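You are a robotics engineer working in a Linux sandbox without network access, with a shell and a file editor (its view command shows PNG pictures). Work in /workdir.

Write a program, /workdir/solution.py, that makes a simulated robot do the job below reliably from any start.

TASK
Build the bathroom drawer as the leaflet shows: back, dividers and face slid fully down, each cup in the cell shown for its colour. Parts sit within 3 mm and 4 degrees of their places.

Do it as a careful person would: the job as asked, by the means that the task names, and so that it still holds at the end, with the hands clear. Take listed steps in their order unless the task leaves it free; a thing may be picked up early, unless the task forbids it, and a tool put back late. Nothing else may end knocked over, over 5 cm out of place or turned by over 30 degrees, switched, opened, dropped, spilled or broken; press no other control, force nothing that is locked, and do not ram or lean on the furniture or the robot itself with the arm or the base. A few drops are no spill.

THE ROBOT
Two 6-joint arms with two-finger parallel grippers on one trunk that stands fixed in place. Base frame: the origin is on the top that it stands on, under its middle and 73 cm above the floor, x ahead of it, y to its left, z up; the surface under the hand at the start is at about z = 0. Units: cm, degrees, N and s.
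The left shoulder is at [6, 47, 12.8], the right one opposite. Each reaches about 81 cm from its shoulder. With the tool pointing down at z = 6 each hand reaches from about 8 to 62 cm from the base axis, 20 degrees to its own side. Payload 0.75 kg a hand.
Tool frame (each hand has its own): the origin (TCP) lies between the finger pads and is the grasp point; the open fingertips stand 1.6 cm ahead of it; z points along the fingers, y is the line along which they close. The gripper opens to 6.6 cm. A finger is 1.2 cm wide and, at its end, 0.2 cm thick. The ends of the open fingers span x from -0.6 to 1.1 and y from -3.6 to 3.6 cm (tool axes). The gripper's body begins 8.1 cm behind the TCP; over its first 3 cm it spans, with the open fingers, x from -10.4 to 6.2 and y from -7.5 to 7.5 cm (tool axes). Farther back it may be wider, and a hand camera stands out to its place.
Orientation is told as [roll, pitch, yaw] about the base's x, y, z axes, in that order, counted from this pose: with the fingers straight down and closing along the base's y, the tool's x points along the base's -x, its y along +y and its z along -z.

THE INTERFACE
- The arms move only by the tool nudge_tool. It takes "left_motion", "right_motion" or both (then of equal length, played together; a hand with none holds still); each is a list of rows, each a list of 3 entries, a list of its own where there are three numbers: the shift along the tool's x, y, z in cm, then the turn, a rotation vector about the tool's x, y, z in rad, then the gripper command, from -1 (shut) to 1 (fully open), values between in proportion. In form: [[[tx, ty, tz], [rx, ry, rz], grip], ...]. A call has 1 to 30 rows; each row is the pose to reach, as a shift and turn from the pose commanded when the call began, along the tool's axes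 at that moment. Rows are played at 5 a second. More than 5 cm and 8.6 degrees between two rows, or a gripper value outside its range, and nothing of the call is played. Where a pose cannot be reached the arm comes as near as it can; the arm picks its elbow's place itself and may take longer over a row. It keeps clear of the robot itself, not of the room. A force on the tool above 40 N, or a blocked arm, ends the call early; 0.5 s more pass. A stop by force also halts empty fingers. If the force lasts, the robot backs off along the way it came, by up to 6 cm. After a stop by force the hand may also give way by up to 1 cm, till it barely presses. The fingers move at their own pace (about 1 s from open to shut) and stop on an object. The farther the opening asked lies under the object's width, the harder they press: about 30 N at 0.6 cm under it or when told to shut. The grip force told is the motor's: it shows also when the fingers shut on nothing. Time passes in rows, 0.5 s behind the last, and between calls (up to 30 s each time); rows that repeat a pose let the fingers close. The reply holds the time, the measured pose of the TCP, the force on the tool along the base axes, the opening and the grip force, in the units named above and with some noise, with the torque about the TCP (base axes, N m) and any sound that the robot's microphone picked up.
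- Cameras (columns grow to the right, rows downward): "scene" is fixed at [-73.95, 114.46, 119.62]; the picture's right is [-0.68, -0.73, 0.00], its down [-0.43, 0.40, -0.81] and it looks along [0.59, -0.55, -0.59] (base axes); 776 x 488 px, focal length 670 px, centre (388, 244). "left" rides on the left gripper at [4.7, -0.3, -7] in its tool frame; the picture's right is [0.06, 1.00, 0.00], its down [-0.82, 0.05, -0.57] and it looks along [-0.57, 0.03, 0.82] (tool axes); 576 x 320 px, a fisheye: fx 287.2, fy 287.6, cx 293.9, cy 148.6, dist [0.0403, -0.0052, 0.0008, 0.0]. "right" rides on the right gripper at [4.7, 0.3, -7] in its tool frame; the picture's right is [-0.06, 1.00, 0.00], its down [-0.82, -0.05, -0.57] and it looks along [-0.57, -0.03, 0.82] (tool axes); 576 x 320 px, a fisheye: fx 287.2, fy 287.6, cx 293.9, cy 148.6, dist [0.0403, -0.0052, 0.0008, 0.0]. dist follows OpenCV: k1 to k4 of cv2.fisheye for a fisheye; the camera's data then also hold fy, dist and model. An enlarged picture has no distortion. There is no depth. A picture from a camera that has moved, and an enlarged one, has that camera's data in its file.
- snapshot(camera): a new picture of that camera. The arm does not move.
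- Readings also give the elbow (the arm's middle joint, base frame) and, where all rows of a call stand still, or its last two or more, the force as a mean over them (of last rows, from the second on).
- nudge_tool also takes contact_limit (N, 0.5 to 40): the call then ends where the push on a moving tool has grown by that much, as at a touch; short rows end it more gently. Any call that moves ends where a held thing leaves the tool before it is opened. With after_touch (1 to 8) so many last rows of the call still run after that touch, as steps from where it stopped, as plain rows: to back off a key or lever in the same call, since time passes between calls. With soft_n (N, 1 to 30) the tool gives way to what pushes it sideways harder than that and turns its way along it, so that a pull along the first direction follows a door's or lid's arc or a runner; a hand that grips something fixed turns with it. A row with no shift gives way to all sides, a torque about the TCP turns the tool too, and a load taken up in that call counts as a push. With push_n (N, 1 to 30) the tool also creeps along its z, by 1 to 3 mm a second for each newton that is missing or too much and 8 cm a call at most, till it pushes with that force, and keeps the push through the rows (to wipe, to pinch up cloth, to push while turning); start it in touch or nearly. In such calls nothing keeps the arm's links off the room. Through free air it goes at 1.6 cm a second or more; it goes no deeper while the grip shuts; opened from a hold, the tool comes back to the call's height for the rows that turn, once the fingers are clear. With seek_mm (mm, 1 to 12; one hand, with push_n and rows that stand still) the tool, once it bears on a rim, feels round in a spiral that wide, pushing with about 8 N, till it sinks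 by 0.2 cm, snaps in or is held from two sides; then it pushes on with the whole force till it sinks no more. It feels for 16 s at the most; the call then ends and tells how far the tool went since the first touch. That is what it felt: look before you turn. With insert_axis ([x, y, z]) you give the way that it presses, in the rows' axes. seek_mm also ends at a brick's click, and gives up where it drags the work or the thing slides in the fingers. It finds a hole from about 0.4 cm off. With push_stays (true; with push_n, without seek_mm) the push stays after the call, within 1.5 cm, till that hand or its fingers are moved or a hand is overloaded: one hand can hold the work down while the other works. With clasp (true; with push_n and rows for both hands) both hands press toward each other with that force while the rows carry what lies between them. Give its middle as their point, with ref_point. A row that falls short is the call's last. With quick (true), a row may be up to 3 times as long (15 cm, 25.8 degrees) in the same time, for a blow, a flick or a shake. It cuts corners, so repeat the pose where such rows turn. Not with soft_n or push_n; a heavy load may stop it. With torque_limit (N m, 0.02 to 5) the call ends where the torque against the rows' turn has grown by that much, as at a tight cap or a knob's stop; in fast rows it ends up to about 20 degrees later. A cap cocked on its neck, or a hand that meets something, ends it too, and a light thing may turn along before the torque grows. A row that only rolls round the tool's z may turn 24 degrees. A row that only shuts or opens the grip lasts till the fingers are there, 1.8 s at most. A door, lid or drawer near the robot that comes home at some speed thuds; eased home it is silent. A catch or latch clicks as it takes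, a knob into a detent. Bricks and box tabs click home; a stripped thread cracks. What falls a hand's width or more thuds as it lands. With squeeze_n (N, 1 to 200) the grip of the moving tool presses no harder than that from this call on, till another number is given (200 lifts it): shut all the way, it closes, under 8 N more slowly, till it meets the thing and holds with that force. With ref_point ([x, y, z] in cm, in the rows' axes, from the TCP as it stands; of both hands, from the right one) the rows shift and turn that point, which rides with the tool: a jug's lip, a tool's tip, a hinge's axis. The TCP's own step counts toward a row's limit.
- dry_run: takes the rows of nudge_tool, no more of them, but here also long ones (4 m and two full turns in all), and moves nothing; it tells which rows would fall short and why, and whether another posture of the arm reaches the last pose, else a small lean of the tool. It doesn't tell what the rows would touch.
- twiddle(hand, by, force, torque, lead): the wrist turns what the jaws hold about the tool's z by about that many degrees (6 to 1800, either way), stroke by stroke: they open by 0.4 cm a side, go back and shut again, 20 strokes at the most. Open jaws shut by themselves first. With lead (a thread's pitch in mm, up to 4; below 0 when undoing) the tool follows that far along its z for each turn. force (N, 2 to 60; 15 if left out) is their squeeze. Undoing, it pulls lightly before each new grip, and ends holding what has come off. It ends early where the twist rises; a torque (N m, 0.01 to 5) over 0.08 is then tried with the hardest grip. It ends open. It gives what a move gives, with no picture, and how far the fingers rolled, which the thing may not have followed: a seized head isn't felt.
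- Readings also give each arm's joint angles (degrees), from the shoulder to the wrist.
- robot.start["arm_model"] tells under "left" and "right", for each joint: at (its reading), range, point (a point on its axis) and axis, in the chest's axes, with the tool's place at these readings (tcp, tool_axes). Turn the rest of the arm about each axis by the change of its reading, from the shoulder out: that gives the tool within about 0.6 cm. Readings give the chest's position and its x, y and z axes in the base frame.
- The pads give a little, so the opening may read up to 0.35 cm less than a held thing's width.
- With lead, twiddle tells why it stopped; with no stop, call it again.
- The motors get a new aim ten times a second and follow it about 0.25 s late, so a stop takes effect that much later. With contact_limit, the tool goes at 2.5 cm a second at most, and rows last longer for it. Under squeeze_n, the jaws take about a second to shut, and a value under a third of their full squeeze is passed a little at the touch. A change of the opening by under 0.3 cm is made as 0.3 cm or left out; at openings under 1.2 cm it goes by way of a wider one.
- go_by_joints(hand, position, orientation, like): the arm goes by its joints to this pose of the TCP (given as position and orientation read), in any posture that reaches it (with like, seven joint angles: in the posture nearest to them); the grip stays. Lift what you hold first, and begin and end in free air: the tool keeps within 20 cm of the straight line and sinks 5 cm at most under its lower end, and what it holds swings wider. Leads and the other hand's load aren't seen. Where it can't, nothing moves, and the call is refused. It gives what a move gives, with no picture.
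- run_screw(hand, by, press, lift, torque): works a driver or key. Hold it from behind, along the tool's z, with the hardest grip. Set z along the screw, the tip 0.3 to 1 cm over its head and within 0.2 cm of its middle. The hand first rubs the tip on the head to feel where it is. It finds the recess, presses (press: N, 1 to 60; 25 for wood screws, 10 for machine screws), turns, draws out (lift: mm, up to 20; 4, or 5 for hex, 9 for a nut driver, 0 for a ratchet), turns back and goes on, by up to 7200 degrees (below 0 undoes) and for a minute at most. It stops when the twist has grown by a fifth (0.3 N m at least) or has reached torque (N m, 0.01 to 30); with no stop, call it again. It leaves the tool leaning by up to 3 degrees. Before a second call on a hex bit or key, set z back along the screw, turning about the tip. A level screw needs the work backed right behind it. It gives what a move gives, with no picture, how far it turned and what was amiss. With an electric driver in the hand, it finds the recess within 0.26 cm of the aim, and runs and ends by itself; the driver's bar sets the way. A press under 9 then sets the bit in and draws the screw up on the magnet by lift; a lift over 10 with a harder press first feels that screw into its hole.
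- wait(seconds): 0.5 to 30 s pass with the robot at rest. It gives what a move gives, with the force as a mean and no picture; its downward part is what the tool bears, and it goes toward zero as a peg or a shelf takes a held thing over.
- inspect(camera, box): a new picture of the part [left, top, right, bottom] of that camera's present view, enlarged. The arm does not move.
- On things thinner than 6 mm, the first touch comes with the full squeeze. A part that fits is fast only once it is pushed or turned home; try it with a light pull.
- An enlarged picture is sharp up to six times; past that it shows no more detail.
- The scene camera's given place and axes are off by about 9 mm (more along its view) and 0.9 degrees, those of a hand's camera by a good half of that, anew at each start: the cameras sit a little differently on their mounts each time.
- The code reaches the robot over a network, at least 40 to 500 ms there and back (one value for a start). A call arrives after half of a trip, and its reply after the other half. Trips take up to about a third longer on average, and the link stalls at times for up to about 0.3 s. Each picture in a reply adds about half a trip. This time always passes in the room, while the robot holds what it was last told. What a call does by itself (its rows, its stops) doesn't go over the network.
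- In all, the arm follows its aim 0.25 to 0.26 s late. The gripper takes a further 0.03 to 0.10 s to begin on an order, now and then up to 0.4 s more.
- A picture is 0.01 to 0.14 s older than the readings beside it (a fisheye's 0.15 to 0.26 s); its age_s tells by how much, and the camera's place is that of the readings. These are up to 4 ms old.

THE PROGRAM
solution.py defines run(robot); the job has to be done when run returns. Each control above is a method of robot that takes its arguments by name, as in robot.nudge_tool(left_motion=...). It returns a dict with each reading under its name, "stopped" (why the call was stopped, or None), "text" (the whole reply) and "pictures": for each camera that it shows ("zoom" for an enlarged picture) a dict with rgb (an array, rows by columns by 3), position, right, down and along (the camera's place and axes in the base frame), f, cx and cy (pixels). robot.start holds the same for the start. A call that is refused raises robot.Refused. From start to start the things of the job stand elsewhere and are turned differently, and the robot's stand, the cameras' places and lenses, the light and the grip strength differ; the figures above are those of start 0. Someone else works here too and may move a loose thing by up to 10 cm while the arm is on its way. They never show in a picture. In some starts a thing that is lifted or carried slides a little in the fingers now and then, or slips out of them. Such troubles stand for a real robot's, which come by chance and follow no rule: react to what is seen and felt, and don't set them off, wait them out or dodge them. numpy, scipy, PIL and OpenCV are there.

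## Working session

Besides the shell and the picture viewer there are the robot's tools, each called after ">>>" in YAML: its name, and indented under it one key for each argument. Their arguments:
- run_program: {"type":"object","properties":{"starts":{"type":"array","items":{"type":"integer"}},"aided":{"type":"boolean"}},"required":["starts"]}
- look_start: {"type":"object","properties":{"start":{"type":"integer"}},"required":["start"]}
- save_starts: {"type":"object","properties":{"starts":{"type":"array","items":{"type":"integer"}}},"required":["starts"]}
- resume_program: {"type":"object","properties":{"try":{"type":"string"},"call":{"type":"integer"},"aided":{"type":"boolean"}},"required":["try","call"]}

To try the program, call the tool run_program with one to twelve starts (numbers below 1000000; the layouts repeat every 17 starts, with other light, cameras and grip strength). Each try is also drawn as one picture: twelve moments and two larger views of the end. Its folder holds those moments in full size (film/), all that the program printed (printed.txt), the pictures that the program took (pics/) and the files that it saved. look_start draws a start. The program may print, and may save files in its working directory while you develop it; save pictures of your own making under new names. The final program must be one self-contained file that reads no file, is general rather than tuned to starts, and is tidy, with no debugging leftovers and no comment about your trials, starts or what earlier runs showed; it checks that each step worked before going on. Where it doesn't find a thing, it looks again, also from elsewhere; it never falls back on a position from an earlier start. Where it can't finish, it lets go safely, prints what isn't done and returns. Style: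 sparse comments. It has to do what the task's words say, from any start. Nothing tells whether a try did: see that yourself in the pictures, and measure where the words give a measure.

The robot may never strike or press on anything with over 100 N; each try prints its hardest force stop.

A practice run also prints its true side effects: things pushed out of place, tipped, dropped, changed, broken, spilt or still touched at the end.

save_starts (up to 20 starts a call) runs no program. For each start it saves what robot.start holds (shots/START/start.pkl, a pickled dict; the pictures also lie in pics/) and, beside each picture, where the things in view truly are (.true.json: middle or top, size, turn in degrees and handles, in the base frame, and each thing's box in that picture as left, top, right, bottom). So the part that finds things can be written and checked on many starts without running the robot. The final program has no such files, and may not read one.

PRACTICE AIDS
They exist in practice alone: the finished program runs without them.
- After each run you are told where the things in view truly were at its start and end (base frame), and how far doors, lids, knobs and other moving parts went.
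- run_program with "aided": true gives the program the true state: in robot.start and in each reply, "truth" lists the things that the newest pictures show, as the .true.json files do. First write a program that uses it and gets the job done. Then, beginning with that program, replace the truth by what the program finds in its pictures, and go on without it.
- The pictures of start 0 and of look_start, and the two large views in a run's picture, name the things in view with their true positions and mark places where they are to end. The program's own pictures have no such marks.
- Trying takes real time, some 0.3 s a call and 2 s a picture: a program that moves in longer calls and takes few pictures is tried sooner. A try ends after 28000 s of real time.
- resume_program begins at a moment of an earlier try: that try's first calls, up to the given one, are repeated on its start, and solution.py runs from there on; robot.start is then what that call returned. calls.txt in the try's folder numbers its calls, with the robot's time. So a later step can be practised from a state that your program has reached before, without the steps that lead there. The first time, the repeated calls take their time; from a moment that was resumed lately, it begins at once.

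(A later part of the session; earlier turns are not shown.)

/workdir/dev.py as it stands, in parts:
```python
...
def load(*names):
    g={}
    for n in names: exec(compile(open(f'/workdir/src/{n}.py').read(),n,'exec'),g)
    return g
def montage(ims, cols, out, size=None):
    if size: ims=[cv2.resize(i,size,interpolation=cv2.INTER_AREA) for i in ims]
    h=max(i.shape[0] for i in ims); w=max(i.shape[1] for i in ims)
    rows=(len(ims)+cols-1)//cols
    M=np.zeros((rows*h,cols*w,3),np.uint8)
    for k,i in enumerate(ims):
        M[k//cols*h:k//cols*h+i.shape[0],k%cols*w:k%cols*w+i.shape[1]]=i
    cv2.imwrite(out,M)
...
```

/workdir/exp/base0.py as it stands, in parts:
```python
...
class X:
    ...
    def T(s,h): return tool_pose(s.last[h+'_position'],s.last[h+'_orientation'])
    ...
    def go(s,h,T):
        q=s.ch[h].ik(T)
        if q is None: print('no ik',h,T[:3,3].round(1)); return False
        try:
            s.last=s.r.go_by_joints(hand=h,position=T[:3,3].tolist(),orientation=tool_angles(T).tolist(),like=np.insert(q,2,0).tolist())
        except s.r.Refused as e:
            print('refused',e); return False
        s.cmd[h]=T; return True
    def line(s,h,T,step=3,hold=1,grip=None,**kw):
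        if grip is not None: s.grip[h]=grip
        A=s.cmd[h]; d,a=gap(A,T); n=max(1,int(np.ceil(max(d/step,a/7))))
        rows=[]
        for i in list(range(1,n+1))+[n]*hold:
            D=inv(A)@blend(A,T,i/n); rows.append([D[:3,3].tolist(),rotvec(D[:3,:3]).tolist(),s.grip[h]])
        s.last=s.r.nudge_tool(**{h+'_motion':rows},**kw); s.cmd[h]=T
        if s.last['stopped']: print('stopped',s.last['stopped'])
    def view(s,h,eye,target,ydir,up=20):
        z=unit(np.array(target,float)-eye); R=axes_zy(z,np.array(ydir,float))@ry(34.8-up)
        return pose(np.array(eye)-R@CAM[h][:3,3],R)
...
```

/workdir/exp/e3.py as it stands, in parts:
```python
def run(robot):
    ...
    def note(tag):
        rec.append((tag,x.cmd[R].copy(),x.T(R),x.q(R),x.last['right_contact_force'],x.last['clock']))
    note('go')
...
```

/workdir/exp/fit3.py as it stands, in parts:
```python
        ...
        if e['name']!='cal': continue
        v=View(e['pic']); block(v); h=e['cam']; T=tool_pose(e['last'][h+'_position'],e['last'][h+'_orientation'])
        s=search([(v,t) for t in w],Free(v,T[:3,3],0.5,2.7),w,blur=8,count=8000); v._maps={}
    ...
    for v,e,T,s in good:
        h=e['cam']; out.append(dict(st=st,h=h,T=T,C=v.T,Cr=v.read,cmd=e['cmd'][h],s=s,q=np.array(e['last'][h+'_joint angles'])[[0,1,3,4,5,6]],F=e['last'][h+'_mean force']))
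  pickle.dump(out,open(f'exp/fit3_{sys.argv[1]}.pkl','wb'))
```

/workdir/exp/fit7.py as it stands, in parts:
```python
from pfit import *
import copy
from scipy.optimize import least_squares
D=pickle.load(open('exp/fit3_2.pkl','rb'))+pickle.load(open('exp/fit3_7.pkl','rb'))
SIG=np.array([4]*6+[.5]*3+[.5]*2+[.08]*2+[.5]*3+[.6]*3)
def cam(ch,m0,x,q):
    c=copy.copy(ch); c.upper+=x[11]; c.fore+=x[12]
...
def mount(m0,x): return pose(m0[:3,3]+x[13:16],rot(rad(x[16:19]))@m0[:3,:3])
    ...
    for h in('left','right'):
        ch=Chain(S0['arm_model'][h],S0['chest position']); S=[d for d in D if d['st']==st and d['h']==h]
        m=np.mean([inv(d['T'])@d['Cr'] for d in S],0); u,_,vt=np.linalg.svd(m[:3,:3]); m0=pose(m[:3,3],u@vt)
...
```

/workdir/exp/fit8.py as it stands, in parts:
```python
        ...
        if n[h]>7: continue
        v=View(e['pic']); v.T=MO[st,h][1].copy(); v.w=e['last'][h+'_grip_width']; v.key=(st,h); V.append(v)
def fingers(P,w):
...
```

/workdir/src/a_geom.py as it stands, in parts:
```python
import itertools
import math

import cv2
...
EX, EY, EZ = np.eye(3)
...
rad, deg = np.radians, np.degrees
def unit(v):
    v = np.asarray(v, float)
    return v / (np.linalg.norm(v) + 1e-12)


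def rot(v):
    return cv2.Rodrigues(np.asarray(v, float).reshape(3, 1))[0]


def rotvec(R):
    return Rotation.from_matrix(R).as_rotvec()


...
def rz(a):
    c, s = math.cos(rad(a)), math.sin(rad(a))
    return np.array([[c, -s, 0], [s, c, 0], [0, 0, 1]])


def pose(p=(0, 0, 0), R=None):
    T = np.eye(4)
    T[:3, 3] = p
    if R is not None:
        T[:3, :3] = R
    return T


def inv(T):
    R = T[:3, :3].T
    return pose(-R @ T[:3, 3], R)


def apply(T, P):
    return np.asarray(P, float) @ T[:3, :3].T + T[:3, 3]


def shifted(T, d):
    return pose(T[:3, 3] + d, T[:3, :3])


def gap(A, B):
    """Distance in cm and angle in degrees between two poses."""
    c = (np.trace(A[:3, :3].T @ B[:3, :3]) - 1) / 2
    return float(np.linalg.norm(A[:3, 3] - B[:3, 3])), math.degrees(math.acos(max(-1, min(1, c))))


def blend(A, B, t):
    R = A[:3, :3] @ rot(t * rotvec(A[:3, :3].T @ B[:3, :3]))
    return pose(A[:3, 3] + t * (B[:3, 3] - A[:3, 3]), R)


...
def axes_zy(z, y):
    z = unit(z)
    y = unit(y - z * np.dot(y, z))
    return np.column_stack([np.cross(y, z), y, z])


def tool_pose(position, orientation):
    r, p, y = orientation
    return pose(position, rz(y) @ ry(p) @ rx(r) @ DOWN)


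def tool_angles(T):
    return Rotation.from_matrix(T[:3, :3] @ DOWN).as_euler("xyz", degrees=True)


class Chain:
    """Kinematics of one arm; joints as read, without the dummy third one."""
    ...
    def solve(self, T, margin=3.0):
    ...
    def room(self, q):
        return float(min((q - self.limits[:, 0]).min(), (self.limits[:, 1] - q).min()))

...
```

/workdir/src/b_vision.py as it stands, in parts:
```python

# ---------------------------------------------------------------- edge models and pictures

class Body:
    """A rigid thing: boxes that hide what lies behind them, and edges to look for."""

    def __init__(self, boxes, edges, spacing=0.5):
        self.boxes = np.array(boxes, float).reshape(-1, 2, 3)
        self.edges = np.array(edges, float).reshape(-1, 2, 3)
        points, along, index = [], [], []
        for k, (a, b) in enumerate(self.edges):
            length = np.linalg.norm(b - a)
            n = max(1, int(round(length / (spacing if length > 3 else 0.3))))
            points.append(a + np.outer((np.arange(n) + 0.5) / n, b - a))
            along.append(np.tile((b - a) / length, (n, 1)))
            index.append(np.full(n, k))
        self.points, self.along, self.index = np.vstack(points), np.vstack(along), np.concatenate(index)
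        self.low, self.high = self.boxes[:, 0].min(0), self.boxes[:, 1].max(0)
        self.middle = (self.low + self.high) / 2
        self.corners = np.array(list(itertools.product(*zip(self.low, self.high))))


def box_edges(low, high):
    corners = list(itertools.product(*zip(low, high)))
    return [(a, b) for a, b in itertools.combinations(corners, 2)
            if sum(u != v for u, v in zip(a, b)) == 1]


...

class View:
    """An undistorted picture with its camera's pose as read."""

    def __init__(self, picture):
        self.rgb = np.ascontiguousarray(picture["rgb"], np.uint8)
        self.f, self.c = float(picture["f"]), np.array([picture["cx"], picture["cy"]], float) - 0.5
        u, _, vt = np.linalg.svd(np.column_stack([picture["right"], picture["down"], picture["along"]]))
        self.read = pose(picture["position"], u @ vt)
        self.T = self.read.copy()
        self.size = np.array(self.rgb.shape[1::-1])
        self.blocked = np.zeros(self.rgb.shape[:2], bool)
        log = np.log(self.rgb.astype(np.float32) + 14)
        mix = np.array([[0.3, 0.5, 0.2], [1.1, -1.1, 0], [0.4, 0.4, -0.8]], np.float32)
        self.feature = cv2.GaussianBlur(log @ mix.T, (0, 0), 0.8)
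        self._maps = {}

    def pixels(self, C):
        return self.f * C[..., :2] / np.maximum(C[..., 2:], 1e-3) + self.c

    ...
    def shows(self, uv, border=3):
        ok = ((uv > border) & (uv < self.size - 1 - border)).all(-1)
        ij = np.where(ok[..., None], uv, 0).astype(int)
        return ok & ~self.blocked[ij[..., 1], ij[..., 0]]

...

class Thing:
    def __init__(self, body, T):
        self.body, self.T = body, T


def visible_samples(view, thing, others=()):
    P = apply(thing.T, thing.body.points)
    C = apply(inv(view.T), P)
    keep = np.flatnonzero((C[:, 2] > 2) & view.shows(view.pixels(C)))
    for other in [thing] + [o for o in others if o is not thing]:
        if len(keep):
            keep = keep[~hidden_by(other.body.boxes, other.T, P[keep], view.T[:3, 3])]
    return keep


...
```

View /workdir/view/m.png

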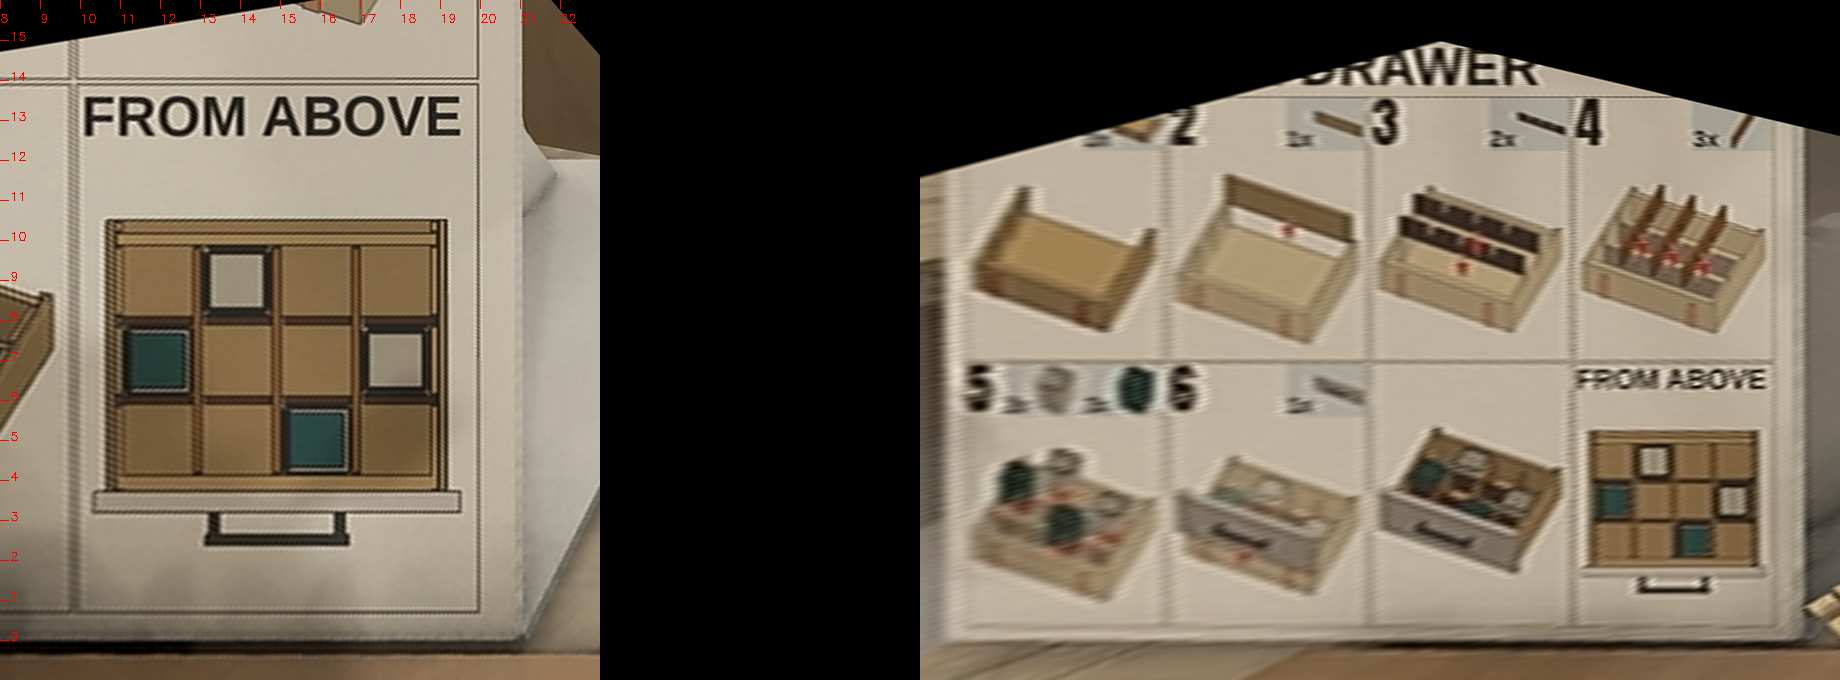

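```bash
cd /workdir && python - <<'E'
s=open('src/b_vision.py').read()
s=s.replace('''    def __init__(self, boxes, edges, spacing=0.5):
        self.boxes = np.array(boxes, float).reshape(-1, 2, 3)
''','''    def __init__(self, boxes, edges, spacing=0.5, outline=()):
        self.boxes = np.sort(np.array(boxes, float).reshape(-1, 2, 3), axis=1)
        edges = list(edges) + [o[:2] for o in outline]
''')
s=s.replace('''        self.low, self.high = self.boxes''','''        sides = np.zeros((len(self.edges), 2, 3))
        sides[len(sides) - len(outline):] = np.reshape([o[2:] for o in outline], (-1, 2, 3))
        self.sides = sides[self.index]
        self.low, self.high = self.boxes''')
s=s.replace('''    keep = np.flatnonzero((C[:, 2] > 2) & view.shows(view.pixels(C)))
''','''    facing = (thing.body.sides * (apply(inv(thing.T), view.T[:3, 3]) - thing.body.points)[:, None]).sum(2)
    keep = np.flatnonzero((C[:, 2] > 2) & view.shows(view.pixels(C)) & (facing.prod(1) <= 0))
''')
s=s.replace('''    """A rigid thing: boxes that hide what lies behind them, and edges to look for."""''','''    """Solid boxes and the edges to look for; rounded edges count only where they are the outline."""''')
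s=s.replace('''class Thing:
    def __init__(self, body, T):
        self.body, self.T = body, T
''','''class Thing:
    def __init__(self, body, T):
        self.body, self.T = body, T

    @property
    def middle(self):
        return apply(self.T, self.body.middle)
''')
open('src/b_vision.py','w').write(s)
E
cat > src/c_parts.py <<'E'


# ---------------------------------------------------------------- the kit, measured in cm

BOARD_TOP = 1.2
FLOOR, RIM, PITCH = 0.6, 7.0, 6.05
LONG_ROWS, BACK_ROW, MIDDLE_ROW = (6.95, 13.0), 19.2, 9.975


def mirrored(items, signs=(-1, 1, 1)):
    return list(items) + [np.array(item) * signs for item in items]


def make_shell():
    """Origin: bottom middle of the outer front; y runs to the back."""
    wide, deep, inner, slot, front = 13.0, 20.7, 11.8, 12.3, 1.2
    cuts = [0] + [y + s * w for y, w in zip(LONG_ROWS + (BACK_ROW,), (0.33, 0.33, 0.48)) for s in (-1, 1)] + [deep]
    boxes = [((slot, 0, 0), (wide, deep, RIM - 0.2)), ((slot + 0.2, 0, 0), (wide, deep, RIM)),
             ((7.95, -0.6, 0), (9.05, 0, 4.6))]
    edges = [((wide, 0, RIM), (wide, deep, RIM)), ((wide, 0, 0), (wide, deep, 0)),
             ((wide, 0, 0), (wide, 0, RIM)), ((wide, deep, 0), (wide, deep, RIM)),
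             ((inner, front, FLOOR), (inner, front, RIM)), ((inner, deep, FLOOR), (inner, deep, RIM)),
             ((inner, 0, RIM), (wide, 0, RIM)), ((inner, deep, RIM), (wide, deep, RIM)),
             ((7.7, -0.6, 0), (7.7, -0.6, 4.5)), ((9.3, -0.6, 0), (9.3, -0.6, 4.5)), ((7.7, -0.6, 0), (9.3, -0.6, 0))]
    for k, (a, b) in enumerate(zip(cuts[::2], cuts[1::2])):
        top_a, top_b = a + 0.2 * (k > 0), b - 0.2 * (k < 3)
        boxes += [((inner, a, 0), (slot + 0.1, b, RIM - 0.2)), ((inner, top_a, 0), (slot, top_b, RIM))]
        if k < 3:
            edges += [((inner, max(top_a, front), RIM), (inner, top_b, RIM)), ((slot, top_a, RIM), (slot, top_b, RIM)),
                      ((inner, b, FLOOR), (inner, b, RIM - 0.2)), ((inner, max(a, front), FLOOR), (inner, b, FLOOR))]
        if k > 0:
            edges.append(((inner, a, FLOOR), (inner, a, RIM - 0.2)))
    across = [(inner, 0, RIM), (inner, front, RIM), (wide, 0, 0), (wide, deep, 0), (inner, deep, FLOOR),
              (inner, front, FLOOR)]
    return Body(mirrored(boxes) + [((-wide, 0, 0), (wide, deep, FLOOR)), ((-inner, 0, 0), (inner, front, RIM))],
                mirrored(edges) + [((-x, y, z), (x, y, z)) for x, y, z in across])


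def make_divider(half, slots, slotted_top):
    """Origin: middle of the bottom edge."""
    t, height = 0.3, 4.5
    xs = [-half] + [c + s * 0.34 for c in slots for s in (-1, 1)] + [half]
    plain, slotted = (0, height) if slotted_top else (height, 0)
    root, mouth = (slotted + (plain - slotted) * d / height for d in (2.3, 0.2))
    boxes = [((-half, -t, plain), (half, t, root))]
    edges = [((-half, t, plain), (half, t, plain)), ((-half, t, 0), (-half, t, height)), ((half, t, 0), (half, t, height))]
    for a, b in zip(xs[::2], xs[1::2]):
        boxes.append(((a, -t, 0), (b, t, height)))
        edges.append(((a + 0.2 * (a > -half), t, slotted), (b - 0.2 * (b < half), t, slotted)))
    for a, b in zip(xs[1:-1:2], xs[2:-1:2]):
        edges += [((a, t, mouth), (a, t, root)), ((b, t, mouth), (b, t, root)), ((a, t, root), (b, t, root))]
    ends = [((x, -t, z), (x, t, z)) for x in (-half, half) for z in (0, height)]
    return Body(boxes, mirrored(edges, (1, -1, 1)) + ends)


def make_face():
    """Origin: middle of the bottom edge of the side that meets the shell."""
    panel, bar = ((-14, -1.6, 0), (14, 0, 9.5)), ((-5.5, -4.1, 4.9), (5.5, -3.3, 5.7))
    slot = [((7.96, 0, 0.6), (7.96, 0, 5.5)), ((9.04, 0, 0.6), (9.04, 0, 5.5)), ((7.96, 0, 5.5), (9.04, 0, 5.5))]
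    return Body([panel, bar] + mirrored([((4.4, -3.4, 4.95), (5.1, -1.6, 5.65))]),
                box_edges(*panel) + box_edges(*bar) + mirrored(slot))


def make_cup():
    boxes, edges, outline = [((-2.35, -2.35, 0.1), (2.35, 2.35, 0.4))], [], []
    for k in range(4):
        turn = rz(90 * k).T
        edges += [np.array(e) @ turn for e in (((2.62, -2.05, 6.15), (2.62, 2.05, 6.15)),
                                               ((2.32, -1.95, 6.18), (2.32, 1.95, 6.18)),
                                               ((2.43, -1.85, 0.27), (2.43, 1.85, 0.27)))]
        outline.append(np.array(((2.31, 2.31, 0.4), (2.5, 2.5, 5.9), (1, 0, -0.03), (0, 1, -0.03))) @ turn)
        for z0, z1, out in ((0.1, 2, 2.36), (2, 4, 2.42), (4, 6.1, 2.48)):
            boxes.append(np.array(((out - 0.16, 0.1 - out, z0), (out, out - 0.1, z1))) @ turn)
    return Body(boxes, edges, 0.4, outline)


def make_leaflet():
    """Origin: middle of the foot; x to the reader's right, y up the sheet."""
    def frame(x0, y0, x1, y1):
        c = [(x0, y0, 0), (x1, y0, 0), (x1, y1, 0), (x0, y1, 0)]
        return list(zip(c, c[1:] + c[:1]))
    lines = [((x, 0.7, 0), (x, 27.2, 0)) for x in (-10.2, -0.15, 9.85)] + [((-20, 13.95, 0), (20, 13.95, 0))]
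    drawing = frame(10.65, 3.72, 19.2, 10.52) + [((13.15, 2.5, 0), (16.7, 2.5, 0)), ((10.3, 3.2, 0), (19.5, 3.2, 0))]
    return Body([((-21, 0, -0.6), (21, 30, -0.1))], frame(-21, 0, 21, 30) + lines + drawing * 3, 1.0)


def make_fingers(width):
    """The fingertips' outline as the hand's own camera sees it, in the tool frame."""
    y = width / 2 - 0.01
    edges = [((0.83, y, 1.61), (-0.15, y, 1.61)), ((0.83, y + 0.22, 1.61), (1.43, y + 1.53, -1.39)),
             ((-0.15, y, 1.61), (-1.97, y + 0.51, -3.39))]
    return Body([((0, 0, -30), (0.1, 0.1, -29))], mirrored(edges, (1, -1, 1)), 0.3)


SHELL, FACE, CUP, LEAFLET = make_shell(), make_face(), make_cup(), make_leaflet()
LONG = make_divider(12.25, (-PITCH, 0, PITCH), True)
SHORT = make_divider(8.7, (-PITCH / 2, PITCH / 2), False)
BACK = Body([((-12.25, -0.45, 0), (12.25, 0.45, 6.4))], box_edges((-12.25, -0.45, 0), (12.25, 0.45, 6.4)))

# Where each plate's rack stands on the board.
RACKS = [("back", BACK, (0, -28.83)), ("long divider", LONG, (0, -20.03)), ("long divider", LONG, (0, -24.33)),
         ("short divider", SHORT, (2, 19.03)), ("short divider", SHORT, (2, 23.03)),
         ("short divider", SHORT, (2, 27.03)), ("face", FACE, (0, -33.3))]


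def make_board():
    slab, blocks = ((-15, -39, 0), (15, 39, BOARD_TOP)), []
    for _, body, (x, y) in RACKS:
        (_, near, _), (half, far, _) = body.boxes[0]
        for end in (x - half + 1.4, x + half - 1.4):
            for a, b in ((far + 0.09, far + 0.86), (near - 0.86, near - 0.09)):
                blocks.append(((end - 0.9, y + a, BOARD_TOP), (end + 0.9, y + b, BOARD_TOP + 1.6)))
    edges = [e for box in [slab] + blocks for e in box_edges(*box) if min(e[0][2], e[1][2]) == box[1][2]]
    body = Body([slab] + blocks, edges, 0.7)
    return body


BOARD = make_board()


def cell_middle(column, row):
    return np.array([(column - 1.5) * PITCH, MIDDLE_ROW + (row - 1) * PITCH, FLOOR])
E
sed -i 's/    body = Body(\[slab\] + blocks, edges, 0.7)/    return Body([slab] + blocks, edges, 0.7)/; /^    return body$/d' src/c_parts.py
python - <<'E'
from dev import *
g=load('a_geom','b_vision','c_parts')
for k in 'SHELL FACE CUP LEAFLET LONG SHORT BACK BOARD'.split(): print(k,len(g[k].boxes),len(g[k].points),g[k].low,g[k].high)
import pickle
s=pickle.load(open('shots/5/start.pkl','rb')); print(s['arm_model']['left'])
E
```

```text
SHELL 24 962 [-13.   -0.6   0. ] [13.  20.7  7. ]
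FACE 4 480 [-14.   -4.1   0. ] [14.   0.   9.5]
CUP 13 172 [-2.48 -2.48  0.1 ] [2.48 2.48 6.1 ]
LEAFLET 1 397 [-21.    0.   -0.6] [21.  30.  -0.1]
LONG 5 322 [-12.25  -0.3    0.  ] [12.25  0.3   4.5 ]
SHORT 4 238 [-8.7 -0.3  0. ] [8.7 0.3 4.5]
BACK 1 260 [-12.25  -0.45   0.  ] [12.25  0.45  6.4 ]
BOARD 29 812 [-15. -39.   0.] [15.  39.   2.8]
{'at': [36.18, -12.08, 0.0, 90.73, -0.02, 102.35, 36.02], 'range': [[-175.0, 175.0], [-104.0, 70.0], [0.0, 0.0], [2.0, 178.0], [-175.0, 175.0], [-105.0, 126.0], [-175.0, 175.0]], 'point': [[6.0, 47.0, -4.8], [6.0, 47.0, 0.0], [6.0, 47.0, 0.0], [5.63, 47.27, 30.59], [21.46, 35.69, 34.52], [29.38, 29.91, 36.49], [29.23, 30.02, 26.02]], 'axis': [[0.0, 0.0, -1.0], [0.5903, 0.8072, 0.0], [0.0, 0.0, 0.0], [0.5903, 0.8072, 0.0], [-0.7914, 0.5787, -0.1968], [0.5902, 0.8072, 0.0003], [0.0139, -0.0105, 0.9998]], 'slides': [False, False, False, False, False, False, False], 'tcp': [29.11, 30.12, 16.52], 'tool_axes': [[-0.9999, 0.0017, 0.0131], [0.0018, 0.9999, 0.0105], [-0.0131, 0.0105, -0.9999]]}
```

```bash
cd /workdir && ls runs/005_start5 runs/005_start5/pics | head -40; python - <<'E'
import cv2,sys
sys.path.insert(0,'/workdir')
from dev import montage
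ims=[cv2.imread(f'/workdir/shots/{s}/pics/000_scene.png') for s in (3,5,9,13)]
montage(ims,2,'/workdir/view/m.png')
E
```

```text
runs/005_start5:
calls.txt
film
film.png
log.pkl
pics
printed.txt
rec.pkl
solution.py

runs/005_start5/pics:
000_left.json
000_left.png
000_right.json
000_right.png
000_scene.json
000_scene.png
006_zoom.json
006_zoom.png
007_zoom.json
007_zoom.png
011_zoom.json
011_zoom.png
012_zoom.json
012_zoom.png
015_zoom.json
015_zoom.png
016_zoom.json
016_zoom.png
020_zoom.json
020_zoom.png
021_zoom.json
021_zoom.png
026_zoom.json
026_zoom.png
027_zoom.json
027_zoom.png
030_zoom.json
030_zoom.png
031_zoom.json
```

View /workdir/view/m.png

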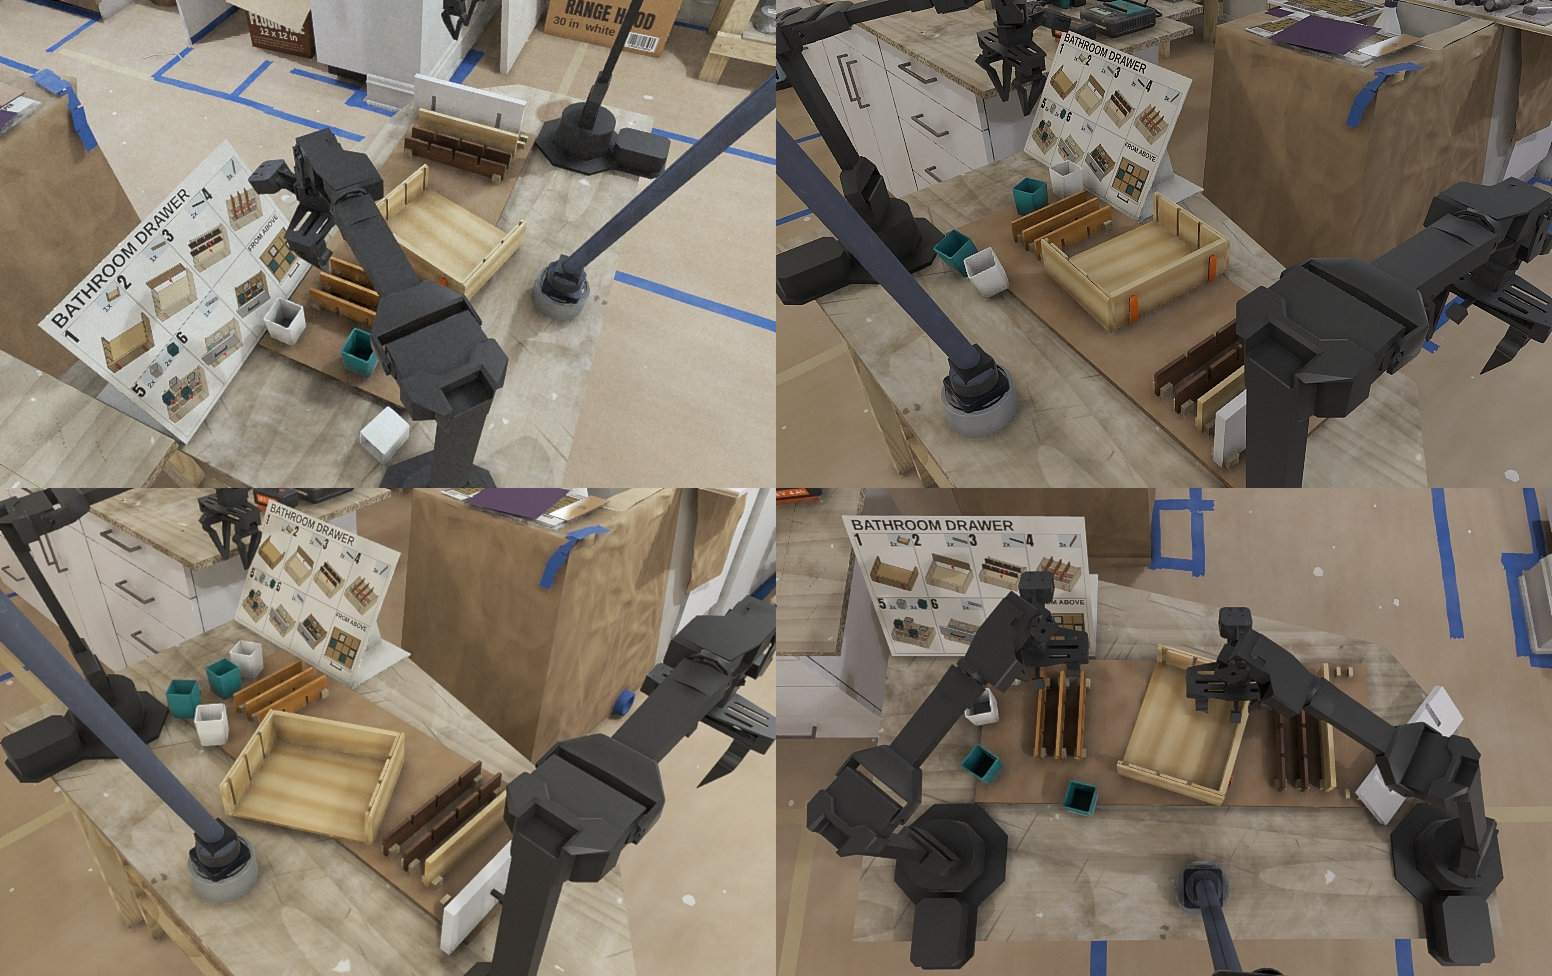

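```bash
cd /workdir && df -h . | tail -1 && du -sh runs && python - <<'E'
s=open('src/a_geom.py').read()
s=s.replace("import itertools\nimport math\n","import copy\nimport heapq\nimport itertools\nimport math\n")
open('src/a_geom.py','w').write(s)
s=open('src/b_vision.py').read()
s=s.replace('''    def __init__(self, boxes, edges, spacing=0.5, outline=()):
        self.boxes = np.sort(np.array(boxes, float).reshape(-1, 2, 3), axis=1)
''','''    def __init__(self, boxes, edges, spacing=0.5, outline=(), solid=None):
        self.boxes = np.sort(np.array(boxes, float).reshape(-1, 2, 3), axis=1)
        self.solid = self.boxes if solid is None else np.sort(np.array(solid, float), axis=1)
''')
s=s.replace("self.low, self.high = self.boxes[:, 0].min(0), self.boxes[:, 1].max(0)","self.low, self.high = self.solid[:, 0].min(0), self.solid[:, 1].max(0)")
s=s.replace('''        u, _, vt = np.linalg.svd(np.column_stack([picture["right"], picture["down"], picture["along"]]))
        self.read = pose(picture["position"], u @ vt)
''','''        self.read = camera_pose(picture)
''')
s=s.replace('''class View:''','''def camera_pose(picture):
    u, _, vt = np.linalg.svd(np.column_stack([picture["right"], picture["down"], picture["along"]]))
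    return pose(picture["position"], u @ vt)


class View:''')
s=s.replace('''    def __init__(self, body, T):
        self.body, self.T = body, T
''','''    def __init__(self, body, T, name=""):
        self.body, self.T, self.name = body, T, name
''')
open('src/b_vision.py','w').write(s)
s=open('src/c_parts.py').read()
s=s.replace('''    return Body(mirrored(boxes) + [((-wide, 0, 0), (wide, deep, FLOOR)), ((-inner, 0, 0), (inner, front, RIM))],
                mirrored(edges) + [((-x, y, z), (x, y, z)) for x, y, z in across])''','''    middle = [((-wide, 0, 0), (wide, deep, FLOOR)), ((-inner, 0, 0), (inner, front, RIM))]
    walls = [((inner, 0, 0), (wide, deep, RIM)), ((7.7, -0.6, 0), (9.3, 0, 5.3))]
    return Body(mirrored(boxes) + middle, mirrored(edges) + [((-x, y, z), (x, y, z)) for x, y, z in across],
                solid=mirrored(walls) + middle)''')
s=s.replace("return Body(boxes, mirrored(edges, (1, -1, 1)) + ends)","return Body(boxes, mirrored(edges, (1, -1, 1)) + ends, solid=[((-half, -t, 0), (half, t, height))])")
s=s.replace("return Body(boxes, edges, 0.4, outline)","return Body(boxes, edges, 0.4, outline, [((-2.58, -2.58, 0), (2.58, 2.58, 6.2))])")
s=s.replace("lines + drawing * 3, 1.0)","lines + drawing * 3, 1.0,\n                solid=[((-21, 0, -6), (21, 30, 0))])")
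open('src/c_parts.py','w').write(s)
E
cat > src/d_arm.py <<'E'


# ---------------------------------------------------------------- the arms

class Trouble(Exception):
    """A step could not be done as planned."""


class Linkage:
    """An arm as it truly is: the given chain plus errors in joints, base, lengths and camera mount."""

    SPREAD = np.array([1.2, 0.8, 0.8, 3.5, 2.5, 4.5] + [0.5] * 3 + [0.4] * 2 + [0.07] * 2 + [0.55] * 3 + [0.5] * 3)

    def __init__(self, given, given_mount, errors=np.zeros(19)):
        self.given, self.given_mount, self.errors = given, given_mount, errors
        self.chain = copy.copy(given)
        self.chain.upper += errors[11]
        self.chain.fore += errors[12]
        self.chain.limits = np.column_stack([given.limits[:, 0] + np.maximum(errors[:6], 0),
                                             given.limits[:, 1] + np.minimum(errors[:6], 0)])
        self.chain.limits[4, 0] = 8
        self.base = pose(given.shoulder + errors[6:9], rot(rad([*errors[9:11], 0]))) @ pose(-given.shoulder)
        self.unbase = inv(self.base)
        self.mount = pose(given_mount[:3, 3] + errors[13:16], rot(rad(errors[16:])) @ given_mount[:3, :3])

    def links(self, q):
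        elbow, wrist, T = self.chain.links(q + self.errors[:6])
        return apply(self.base, elbow), apply(self.base, wrist), self.base @ T

    def fk(self, q):
        return self.base @ self.chain.fk(q + self.errors[:6])

    def ik(self, T, margin=3.0):
        q = self.chain.ik(self.unbase @ T, margin=margin)
        return None if q is None else q - self.errors[:6]


class Arm:
    """Moves one arm along joint paths, leading its soft, sticky joints by their sag and play."""

    SAG = np.array([0, 0.35, 0.35, 1.7, 0.9, 0])
    PLAY = np.array([0.28, 0.42, 0.42, 0.1, 0.14, 0.5])
    PLAY_BY_LOAD = np.array([0, 0.1, 0.14, 0, 0, 0])

    def __init__(self, robot, side):
        self.robot, self.side, self.other = robot, side, None
        self.given = Chain(robot.start["arm_model"][side], robot.start["chest position"])
        self.note(robot.start)
        self.lens = {k: v for k, v in robot.start["pictures"][side].items() if k != "rgb"}
        self.linkage = Linkage(self.given, inv(self.read) @ camera_pose(self.lens))
        self.opening = self.width
        self.held, self.in_hand = None, None
        self.bias, self.lean = np.zeros(6), np.zeros(6)
        self.guess_aim()

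    def note(self, reply):
        side = self.side
        self.read = tool_pose(reply[side + "_position"], reply[side + "_orientation"])
        self.q = self.joints_at(self.read, np.delete(reply[side + "_joint angles"], 2))
        self.width = reply[side + "_grip_width"]
        self.force = np.array(reply[side + "_contact_force"])

    def joints_at(self, T, near):
        q = self.given.ik(T, near, margin=-1)
        return q if q is not None and np.abs(q - near).max() < 5 else np.array(near, float)

    def call(self, control, **arguments):
        reply = getattr(self.robot, control)(**arguments)
        for arm in (self, self.other):
            arm.note(reply)
            if arm.held:
                arm.held.T = arm.tool @ arm.in_hand
        return reply

    @property
    def tool(self):
        return self.linkage.fk(self.q)

    def slack(self, q):
        """How far gravity drags each joint from its aim, and the half width of its play."""
        def energy(angles):
            elbow, wrist, T = self.given.links(angles)
            return (0.9 * elbow[2] + 1.6 * wrist[2] + 9 * T[2, 2]) / 30
        here, load = energy(q), np.zeros(6)
        for j in range(1, 5):
            load[j] = (here - energy(q + 0.1 * np.eye(6)[j])) / rad(0.1)
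        return self.SAG * load, self.PLAY + self.PLAY_BY_LOAD * np.abs(load)

    def guess_aim(self):
        self.bias, self.lean = np.zeros(6), np.zeros(6)
        self.aim, self.anchored = self.q - self.slack(self.q)[0], False

    def anchor(self):
        """Makes the commanded pose known again; only in free air."""
        T = self.given.fk(self.aim)
        try:
            self.call("go_by_joints", hand=self.side, position=T[:3, 3].tolist(),
                      orientation=tool_angles(T).tolist(), like=np.insert(self.aim, 2, 0).tolist())
            self.anchored = True
        except self.robot.Refused:
            pass

    def play(self, aims, **options):
        """Sends joint aims as rows; returns why the robot stopped, if it did."""
        poses, kept = [self.given.fk(self.aim)], [self.aim]
        for aim in aims:
            start, (far, turn) = kept[-1], gap(poses[-1], self.given.fk(aim))
            n = max(1, math.ceil(max(far / 4.7, turn / 8)))
            kept += [start + (aim - start) * (k + 1) / n for k in range(n)]
            poses += [self.given.fk(a) for a in kept[-n:]]
        grip = float(np.clip(self.opening / 3.3 - 1, -1, 1))
        for first in range(0, len(poses) - 1, 30):
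            steps = inv(poses[first]) @ np.array(poses[first + 1:first + 31])
            rows = [[D[:3, 3].tolist(), rotvec(D[:3, :3]).tolist(), grip] for D in steps]
            stopped = self.call("nudge_tool", **{self.side + "_motion": rows}, **options)["stopped"]
            self.aim = kept[first + len(rows)]
            if stopped or np.abs(self.aim - self.q).max() > 7:
                self.guess_aim()
                return stopped or "the arm fell short"
        return None

    def follow(self, path, touching=False, **options):
        aims, q, lean, start = [], self.q, self.lean, self.q
        sag, play = self.slack(q)
        moved = np.zeros(6, bool)
        for target in path:
            moving = np.abs(target - q) > 0.035
            moved |= moving
            lean, q = np.where(moving, np.sign(target - q), lean), np.where(moving, target, q)
            sag, play = self.slack(q)
            aims.append(np.where(moved, q - sag + self.bias + lean * play, self.aim))
        stopped = self.play(aims, **options)
        if not stopped and not touching:
            lead = self.aim - self.q + sag
            slid = moved & (np.abs(self.q - start) > 0.06)
            self.bias = np.where(slid, lead - lean * play, np.clip(self.bias, lead - play, lead + play))
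            self.lean = lean
        return stopped

    def line(self, A, B, step=0.8, turn=2.5, margin=1.0):
        """Joint path of a straight move of the tool, or None where the arm cannot make it."""
        far, angle = gap(A, B)
        n = max(1, math.ceil(max(far / step, angle / turn)))
        path = [self.linkage.ik(blend(A, B, k / n), margin) for k in range(n + 1)]
        if any(q is None for q in path) or np.abs(np.diff(path, axis=0)).max() > 25:
            return None
        return path[1:]

    def move(self, T, step=0.8, **options):
        path = self.line(self.tool, T, step, 3 * step, 0.2)
        if path is None:
            raise Trouble(f"the {self.side} arm cannot make a straight move")
        return self.follow(path + path[-1:], **options)

    def settle(self, T, within=0.05, tries=4):
        for _ in range(tries):
            far, angle = gap(self.tool, T)
            if far < within and angle < 4 * within:
                break
            self.move(T, 0.4)

    def travel(self, corners, pace=1.0):
        path, q = [], self.q
        for corner in corners:
            far, angle = gap(self.given.fk(q), self.given.fk(corner))
            rows = max(far / 3.6, angle / 6.0, np.abs(corner - q).max() / 6.5) / pace
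            n = math.ceil(rows) + 2
            speed = np.minimum(1, np.minimum(np.arange(n) + 0.7, np.arange(n, 0, -1) - 0.5) / 2)
            path += [q + (corner - q) * t for t in np.cumsum(speed) / speed.sum()]
            q = corner
        return self.follow(path)

    def set_grip(self, opening, squeeze=200):
        rows = 2 + int(abs(opening - self.width) / 1.5)
        self.opening = opening
        return self.play([self.aim] * rows, squeeze_n=squeeze)

    def to_fisheye(self, C):
        radial = np.hypot(C[:, 0], C[:, 1]) + 1e-9
        theta = np.arctan2(radial, C[:, 2])
        bent = theta * np.polyval([*self.lens["dist"][::-1], 1], theta ** 2)
        return self.lens["f"] * C[:, :2] * (bent / radial)[:, None] + [self.lens["cx"], self.lens["cy"]]

    def finger_mask(self, view):
        mask = np.zeros(view.blocked.shape, np.uint8)
        for sign in (-1, 1):
            corners = [(x, sign * (self.width / 2 + y), 1.65 - d) for d in (0, 5.2, 7.4)
                       for x in (-0.15 - 0.365 * d, 0.85 + 0.21 * d) for y in (0.07 * d, 0.24 + 0.46 * d)]
            uv = view.pixels(apply(inv(self.linkage.mount), corners))
            cv2.fillConvexPoly(mask, cv2.convexHull(np.clip(uv, -9000, 9000).astype(np.int32)), 1)
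        return cv2.dilate(mask, np.ones((11, 11))) > 0

    def picture(self, points=None):
        """An enlarged picture round the given world points, or a wide one."""
        box = [104, 0, 484, 120]
        if points is not None:
            uv = self.to_fisheye(apply(inv(self.tool @ self.linkage.mount), points))
            low, high = np.clip(uv.min(0) - 10, 0, [536, 280]), np.clip(uv.max(0) + 10, 40, [576, 320])
            box = [int(v) for v in (*low, *np.maximum(high, low + 40))]
        view = View(self.robot.inspect(camera=self.side, box=box)["pictures"]["zoom"])
        view.arm, view.q = self, self.joints_at(view.read @ inv(self.linkage.given_mount), self.q)
        view.T = self.linkage.fk(view.q) @ self.linkage.mount
        view.blocked = self.finger_mask(view)
        return view


def pose_error(A, B):
    return np.concatenate([A[:3, 3] - B[:3, 3], rotvec(A[:3, :3] @ B[:3, :3].T)])


def whitener(covariance, shift, turn):
    return np.linalg.cholesky(np.linalg.inv(covariance + np.diag([shift ** 2] * 3 + [rad(turn) ** 2] * 3))).T


def calibrate(arms, views, mounts):
    """Fits both arms to the camera poses found from the kit; returns the shift that brings the kit's frame to theirs."""
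    def parts(x):
        links = {arm: Linkage(arm.given, arm.linkage.given_mount, e) for arm, e in zip(arms, x[3:].reshape(2, -1))}
        return links, pose([x[0], x[1], 0], rz(x[2]))

    def residuals(x):
        links, frame = parts(x)
        r = [v.weight @ pose_error(links[v.arm].fk(v.q) @ links[v.arm].mount, frame @ v.T) for v in views]
        r += [weight @ pose_error(links[arm].mount, mount) for arm, (mount, weight) in mounts.items()]
        return np.concatenate(r)

    spread = np.concatenate([[9, 9, 15], Linkage.SPREAD, Linkage.SPREAD])
    x = np.concatenate([np.zeros(3)] + [arm.linkage.errors for arm in arms])
    trust = 1.0
    for k in range(6):
        r = residuals(x)
        if k < 2:
            J = np.column_stack([(residuals(x + d) - r) / 1e-3 for d in 1e-3 * np.eye(len(x))])
        else:
            trust = np.repeat(1 / (1 + (r.reshape(-1, 6) ** 2).mean(1) / 4), 6)
        H = (J.T * trust) @ J + np.diag(spread ** -2)
        x = x - np.linalg.solve(H, J.T @ (trust * r) + x / spread ** 2)
    links, frame = parts(x)
    for arm in arms:
        arm.linkage = links[arm]
    return frame, np.sqrt((residuals(x).reshape(-1, 6) ** 2).mean(1))
E
cat > src/e_plan.py <<'E'


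# ---------------------------------------------------------------- keeping clear

HAND_BOXES = [((-2.8, -7.6, -11), (2.8, 7.6, -7.8)), ((-3.5, -3, -20), (3.5, 3, -8)),
              ((-10.8, -2.6, -14.2), (-3, 2.6, -9.2)), ((2, -1.6, -11), (6.1, 1.6, -6.6))]


def lump(boxes, T=np.eye(4)):
    return Thing(Body(boxes, [((0, 0, 0), (0, 0, 0.1))]), T)


def balls_in(box, radius):
    """Balls (x, y, z, radius) that nearly fill a box."""
    low, high = np.array(box, float)
    radius = min(radius, 0.62 * (high - low).min())
    axes = [np.linspace(a + 0.75 * radius, b - 0.75 * radius, 1 + math.ceil((b - a - 1.5 * radius) / max(1.5 * radius, 0.9)))
            if b - a > 1.7 * radius else [(a + b) / 2] for a, b in zip(low, high)]
    return [(*p, radius) for p in itertools.product(*axes)]


def finger_span(depth):
    """A finger's x range and thickness at this distance from its tip."""
    return -0.2 - 0.365 * depth, 0.85 + 0.21 * depth, min(0.24 + 0.44 * depth, 2.7)


@functools.lru_cache(maxsize=64)
def hand_balls(width):
    balls = [b for box, radius in zip(HAND_BOXES, (2, 3.6, 2, 1.4)) for b in balls_in(box, radius)]
    for depth in (0.1, 0.5, 1.0, 1.6, 2.3, 3.1, 4.1, 5.3, 6.8, 8.3):
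        low, high, thick = finger_span(min(depth, 7.2))
        radius = thick / 2
        for x in np.linspace(low + 0.7 * radius, high - 0.7 * radius, 3):
            balls += [(x, sign * (width / 2 + radius), 1.62 - depth, radius) for sign in (-1, 1)]
    return np.array(balls)


@functools.lru_cache(maxsize=64)
def hand_body(width):
    boxes = list(HAND_BOXES)
    for near, far in ((0, 1.2), (1.2, 2.8), (2.8, 5), (5, 9.4)):
        low, high, thick = finger_span(min(far, 7.2))
        boxes += mirrored([((low, width / 2, 1.7 - near), (high, width / 2 + thick, 1.6 - far))], (1, -1, 1))
    return lump(boxes).body


@functools.lru_cache(maxsize=None)
def body_balls(body):
    return np.array([b for box in body.solid for b in balls_in(box, 1.0)])


def moved_balls(T, balls):
    return np.column_stack([apply(T, balls[:, :3]), balls[:, 3]])


def bar(a, b, radius):
    along = b - a
    R = axes_zy(along, np.cross(EZ, along) + 1e-6 * EY)
    return lump([((-radius, -radius, -0.7 * radius), (radius, radius, np.linalg.norm(along) + 0.7 * radius))], pose(a, R))


def arm_things(arm, q=None, width=None):
    elbow, wrist, T = arm.linkage.links(arm.q if q is None else q)
    hand = Thing(hand_body(round(arm.width if width is None else width, 1)), T)
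    return [hand, bar(elbow, wrist, 4.5), bar(arm.given.shoulder, elbow, 4)]


def stands(arms):
    """The top that the robot stands on, its post and its arms' feet."""
    boxes = [((-60, -120, -10), (120, 120, 0)), ((-6, -6, 0), (5.5, 6, 14)), ((-25, -5, 0), (3, 5, 90))]
    for arm in arms:
        x, y, _ = arm.given.shoulder
        boxes += [((x - a, y - b, 0), (x + a, y + b, z)) for a, b, z in
                  ((10.3, 4.5, 1.2), (4.5, 10.3, 1.2), (8, 8, 1.2), (6.6, 3.5, 16), (3.5, 6.6, 16), (5.3, 5.3, 16))]
        boxes.append(((x - 22, y - 6, 0), (x, y + 6, 8)))
    return lump(boxes)


class Room:
    """Distances from balls to the solid boxes of some things."""

    def __init__(self, things):
        self.axes = np.concatenate([np.tile(t.T[:3, :3].T, (len(t.body.solid), 1)) for t in things])
        middles = np.concatenate([apply(t.T, t.body.solid.mean(1)) for t in things])
        self.offset = (self.axes * np.repeat(middles, 3, axis=0)).sum(1)[:, None].astype(np.float32)
        self.half = np.concatenate([np.diff(t.body.solid, axis=1).ravel() / 2 for t in things])[:, None].astype(np.float32)
        self.axes = self.axes.astype(np.float32)

    def clearance(self, balls):
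        balls = balls.astype(np.float32)
        d = np.maximum(np.abs(self.axes @ balls[:, :3].T - self.offset) - self.half, 0)
        d *= d
        return float((np.sqrt((d[0::3] + d[1::3] + d[2::3]).min(0)) - balls[:, 3]).min())


def arm_balls(arm, q, hand):
    elbow, wrist, T = arm.linkage.links(q)
    links = np.column_stack([elbow + np.outer(np.linspace(0, 1, 7), wrist - elbow), np.full(7, 5.0)])
    return np.vstack([moved_balls(T, hand), links])


def carried_balls(arm):
    hand = hand_balls(round(arm.width, 1))
    return np.vstack([hand, moved_balls(arm.in_hand, body_balls(arm.held.body))]) if arm.held else hand


def find_way(arm, goal, room, margin):
    """Corners of a short joint path to the goal that keeps the margin, or None."""
    hand, levers = carried_balls(arm), rad(np.array([55, 55, 42, 24, 24, 15]))

    def clear(q):
        return room.clearance(arm_balls(arm, q, hand))

    def length(a, b):
        return float(np.linalg.norm((a - b) * levers))

    def passable(i, j):
        a, b, total, s = nodes[i], nodes[j], length(nodes[i], nodes[j]), 0
        while s < total:
            room_here = clear(a + (b - a) * s / total)
            need = min(margin, free[i] + 0.15 * s - 0.1, free[j] + 0.15 * (total - s) - 0.1)
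            if room_here < need:
                return False
            s += max(0.8, room_here - need)
        return True

    nodes = [arm.q, goal]
    free = [clear(q) for q in nodes]
    if passable(0, 1):
        return [goal]
    rng, ends, known = np.random.default_rng(2), [arm.linkage.fk(q) for q in nodes], {(0, 1): False}
    for spread in (0, 12, 30):
        extra = [arm.linkage.ik(shifted(T, up * EZ + back * unit(arm.given.shoulder - T[:3, 3])))
                 for T in ends for up in (3, 7, 13, 20) for back in (0, 7)] if not spread else []
        for t in rng.random(50):
            q = nodes[0] + (goal - nodes[0]) * t + rng.normal(size=6) * spread
            q[1:3] -= rng.random(2) * (30, 15)
            extra.append(q if arm.linkage.chain.room(q) > 8 else None)
        for q in extra:
            if q is not None and clear(q) > margin:
                nodes.append(q), free.append(margin + 1)
        heap, done = [(0, 0, 0, (0,))], set()
        while heap:
            _, cost, i, route = heapq.heappop(heap)
            if i in done:
                continue
            if i:
                if route[-2:] not in known:
                    known[route[-2:]] = passable(*route[-2:])
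                if not known[route[-2:]]:
                    continue
            if i == 1:
                return [nodes[k] for k in route[1:]]
            done.add(i)
            for j in set(range(len(nodes))) - done if len(route) < 5 else {1}:
                step = cost + length(nodes[i], nodes[j]) + 6
                heapq.heappush(heap, (step + length(nodes[j], goal), step, j, route + (j,)))
    return None
E
sed -i 's/^import heapq/import functools\nimport heapq/' src/a_geom.py
```

```text
/dev/vda        252G  2.0G   80G   3% /
544M	runs
```

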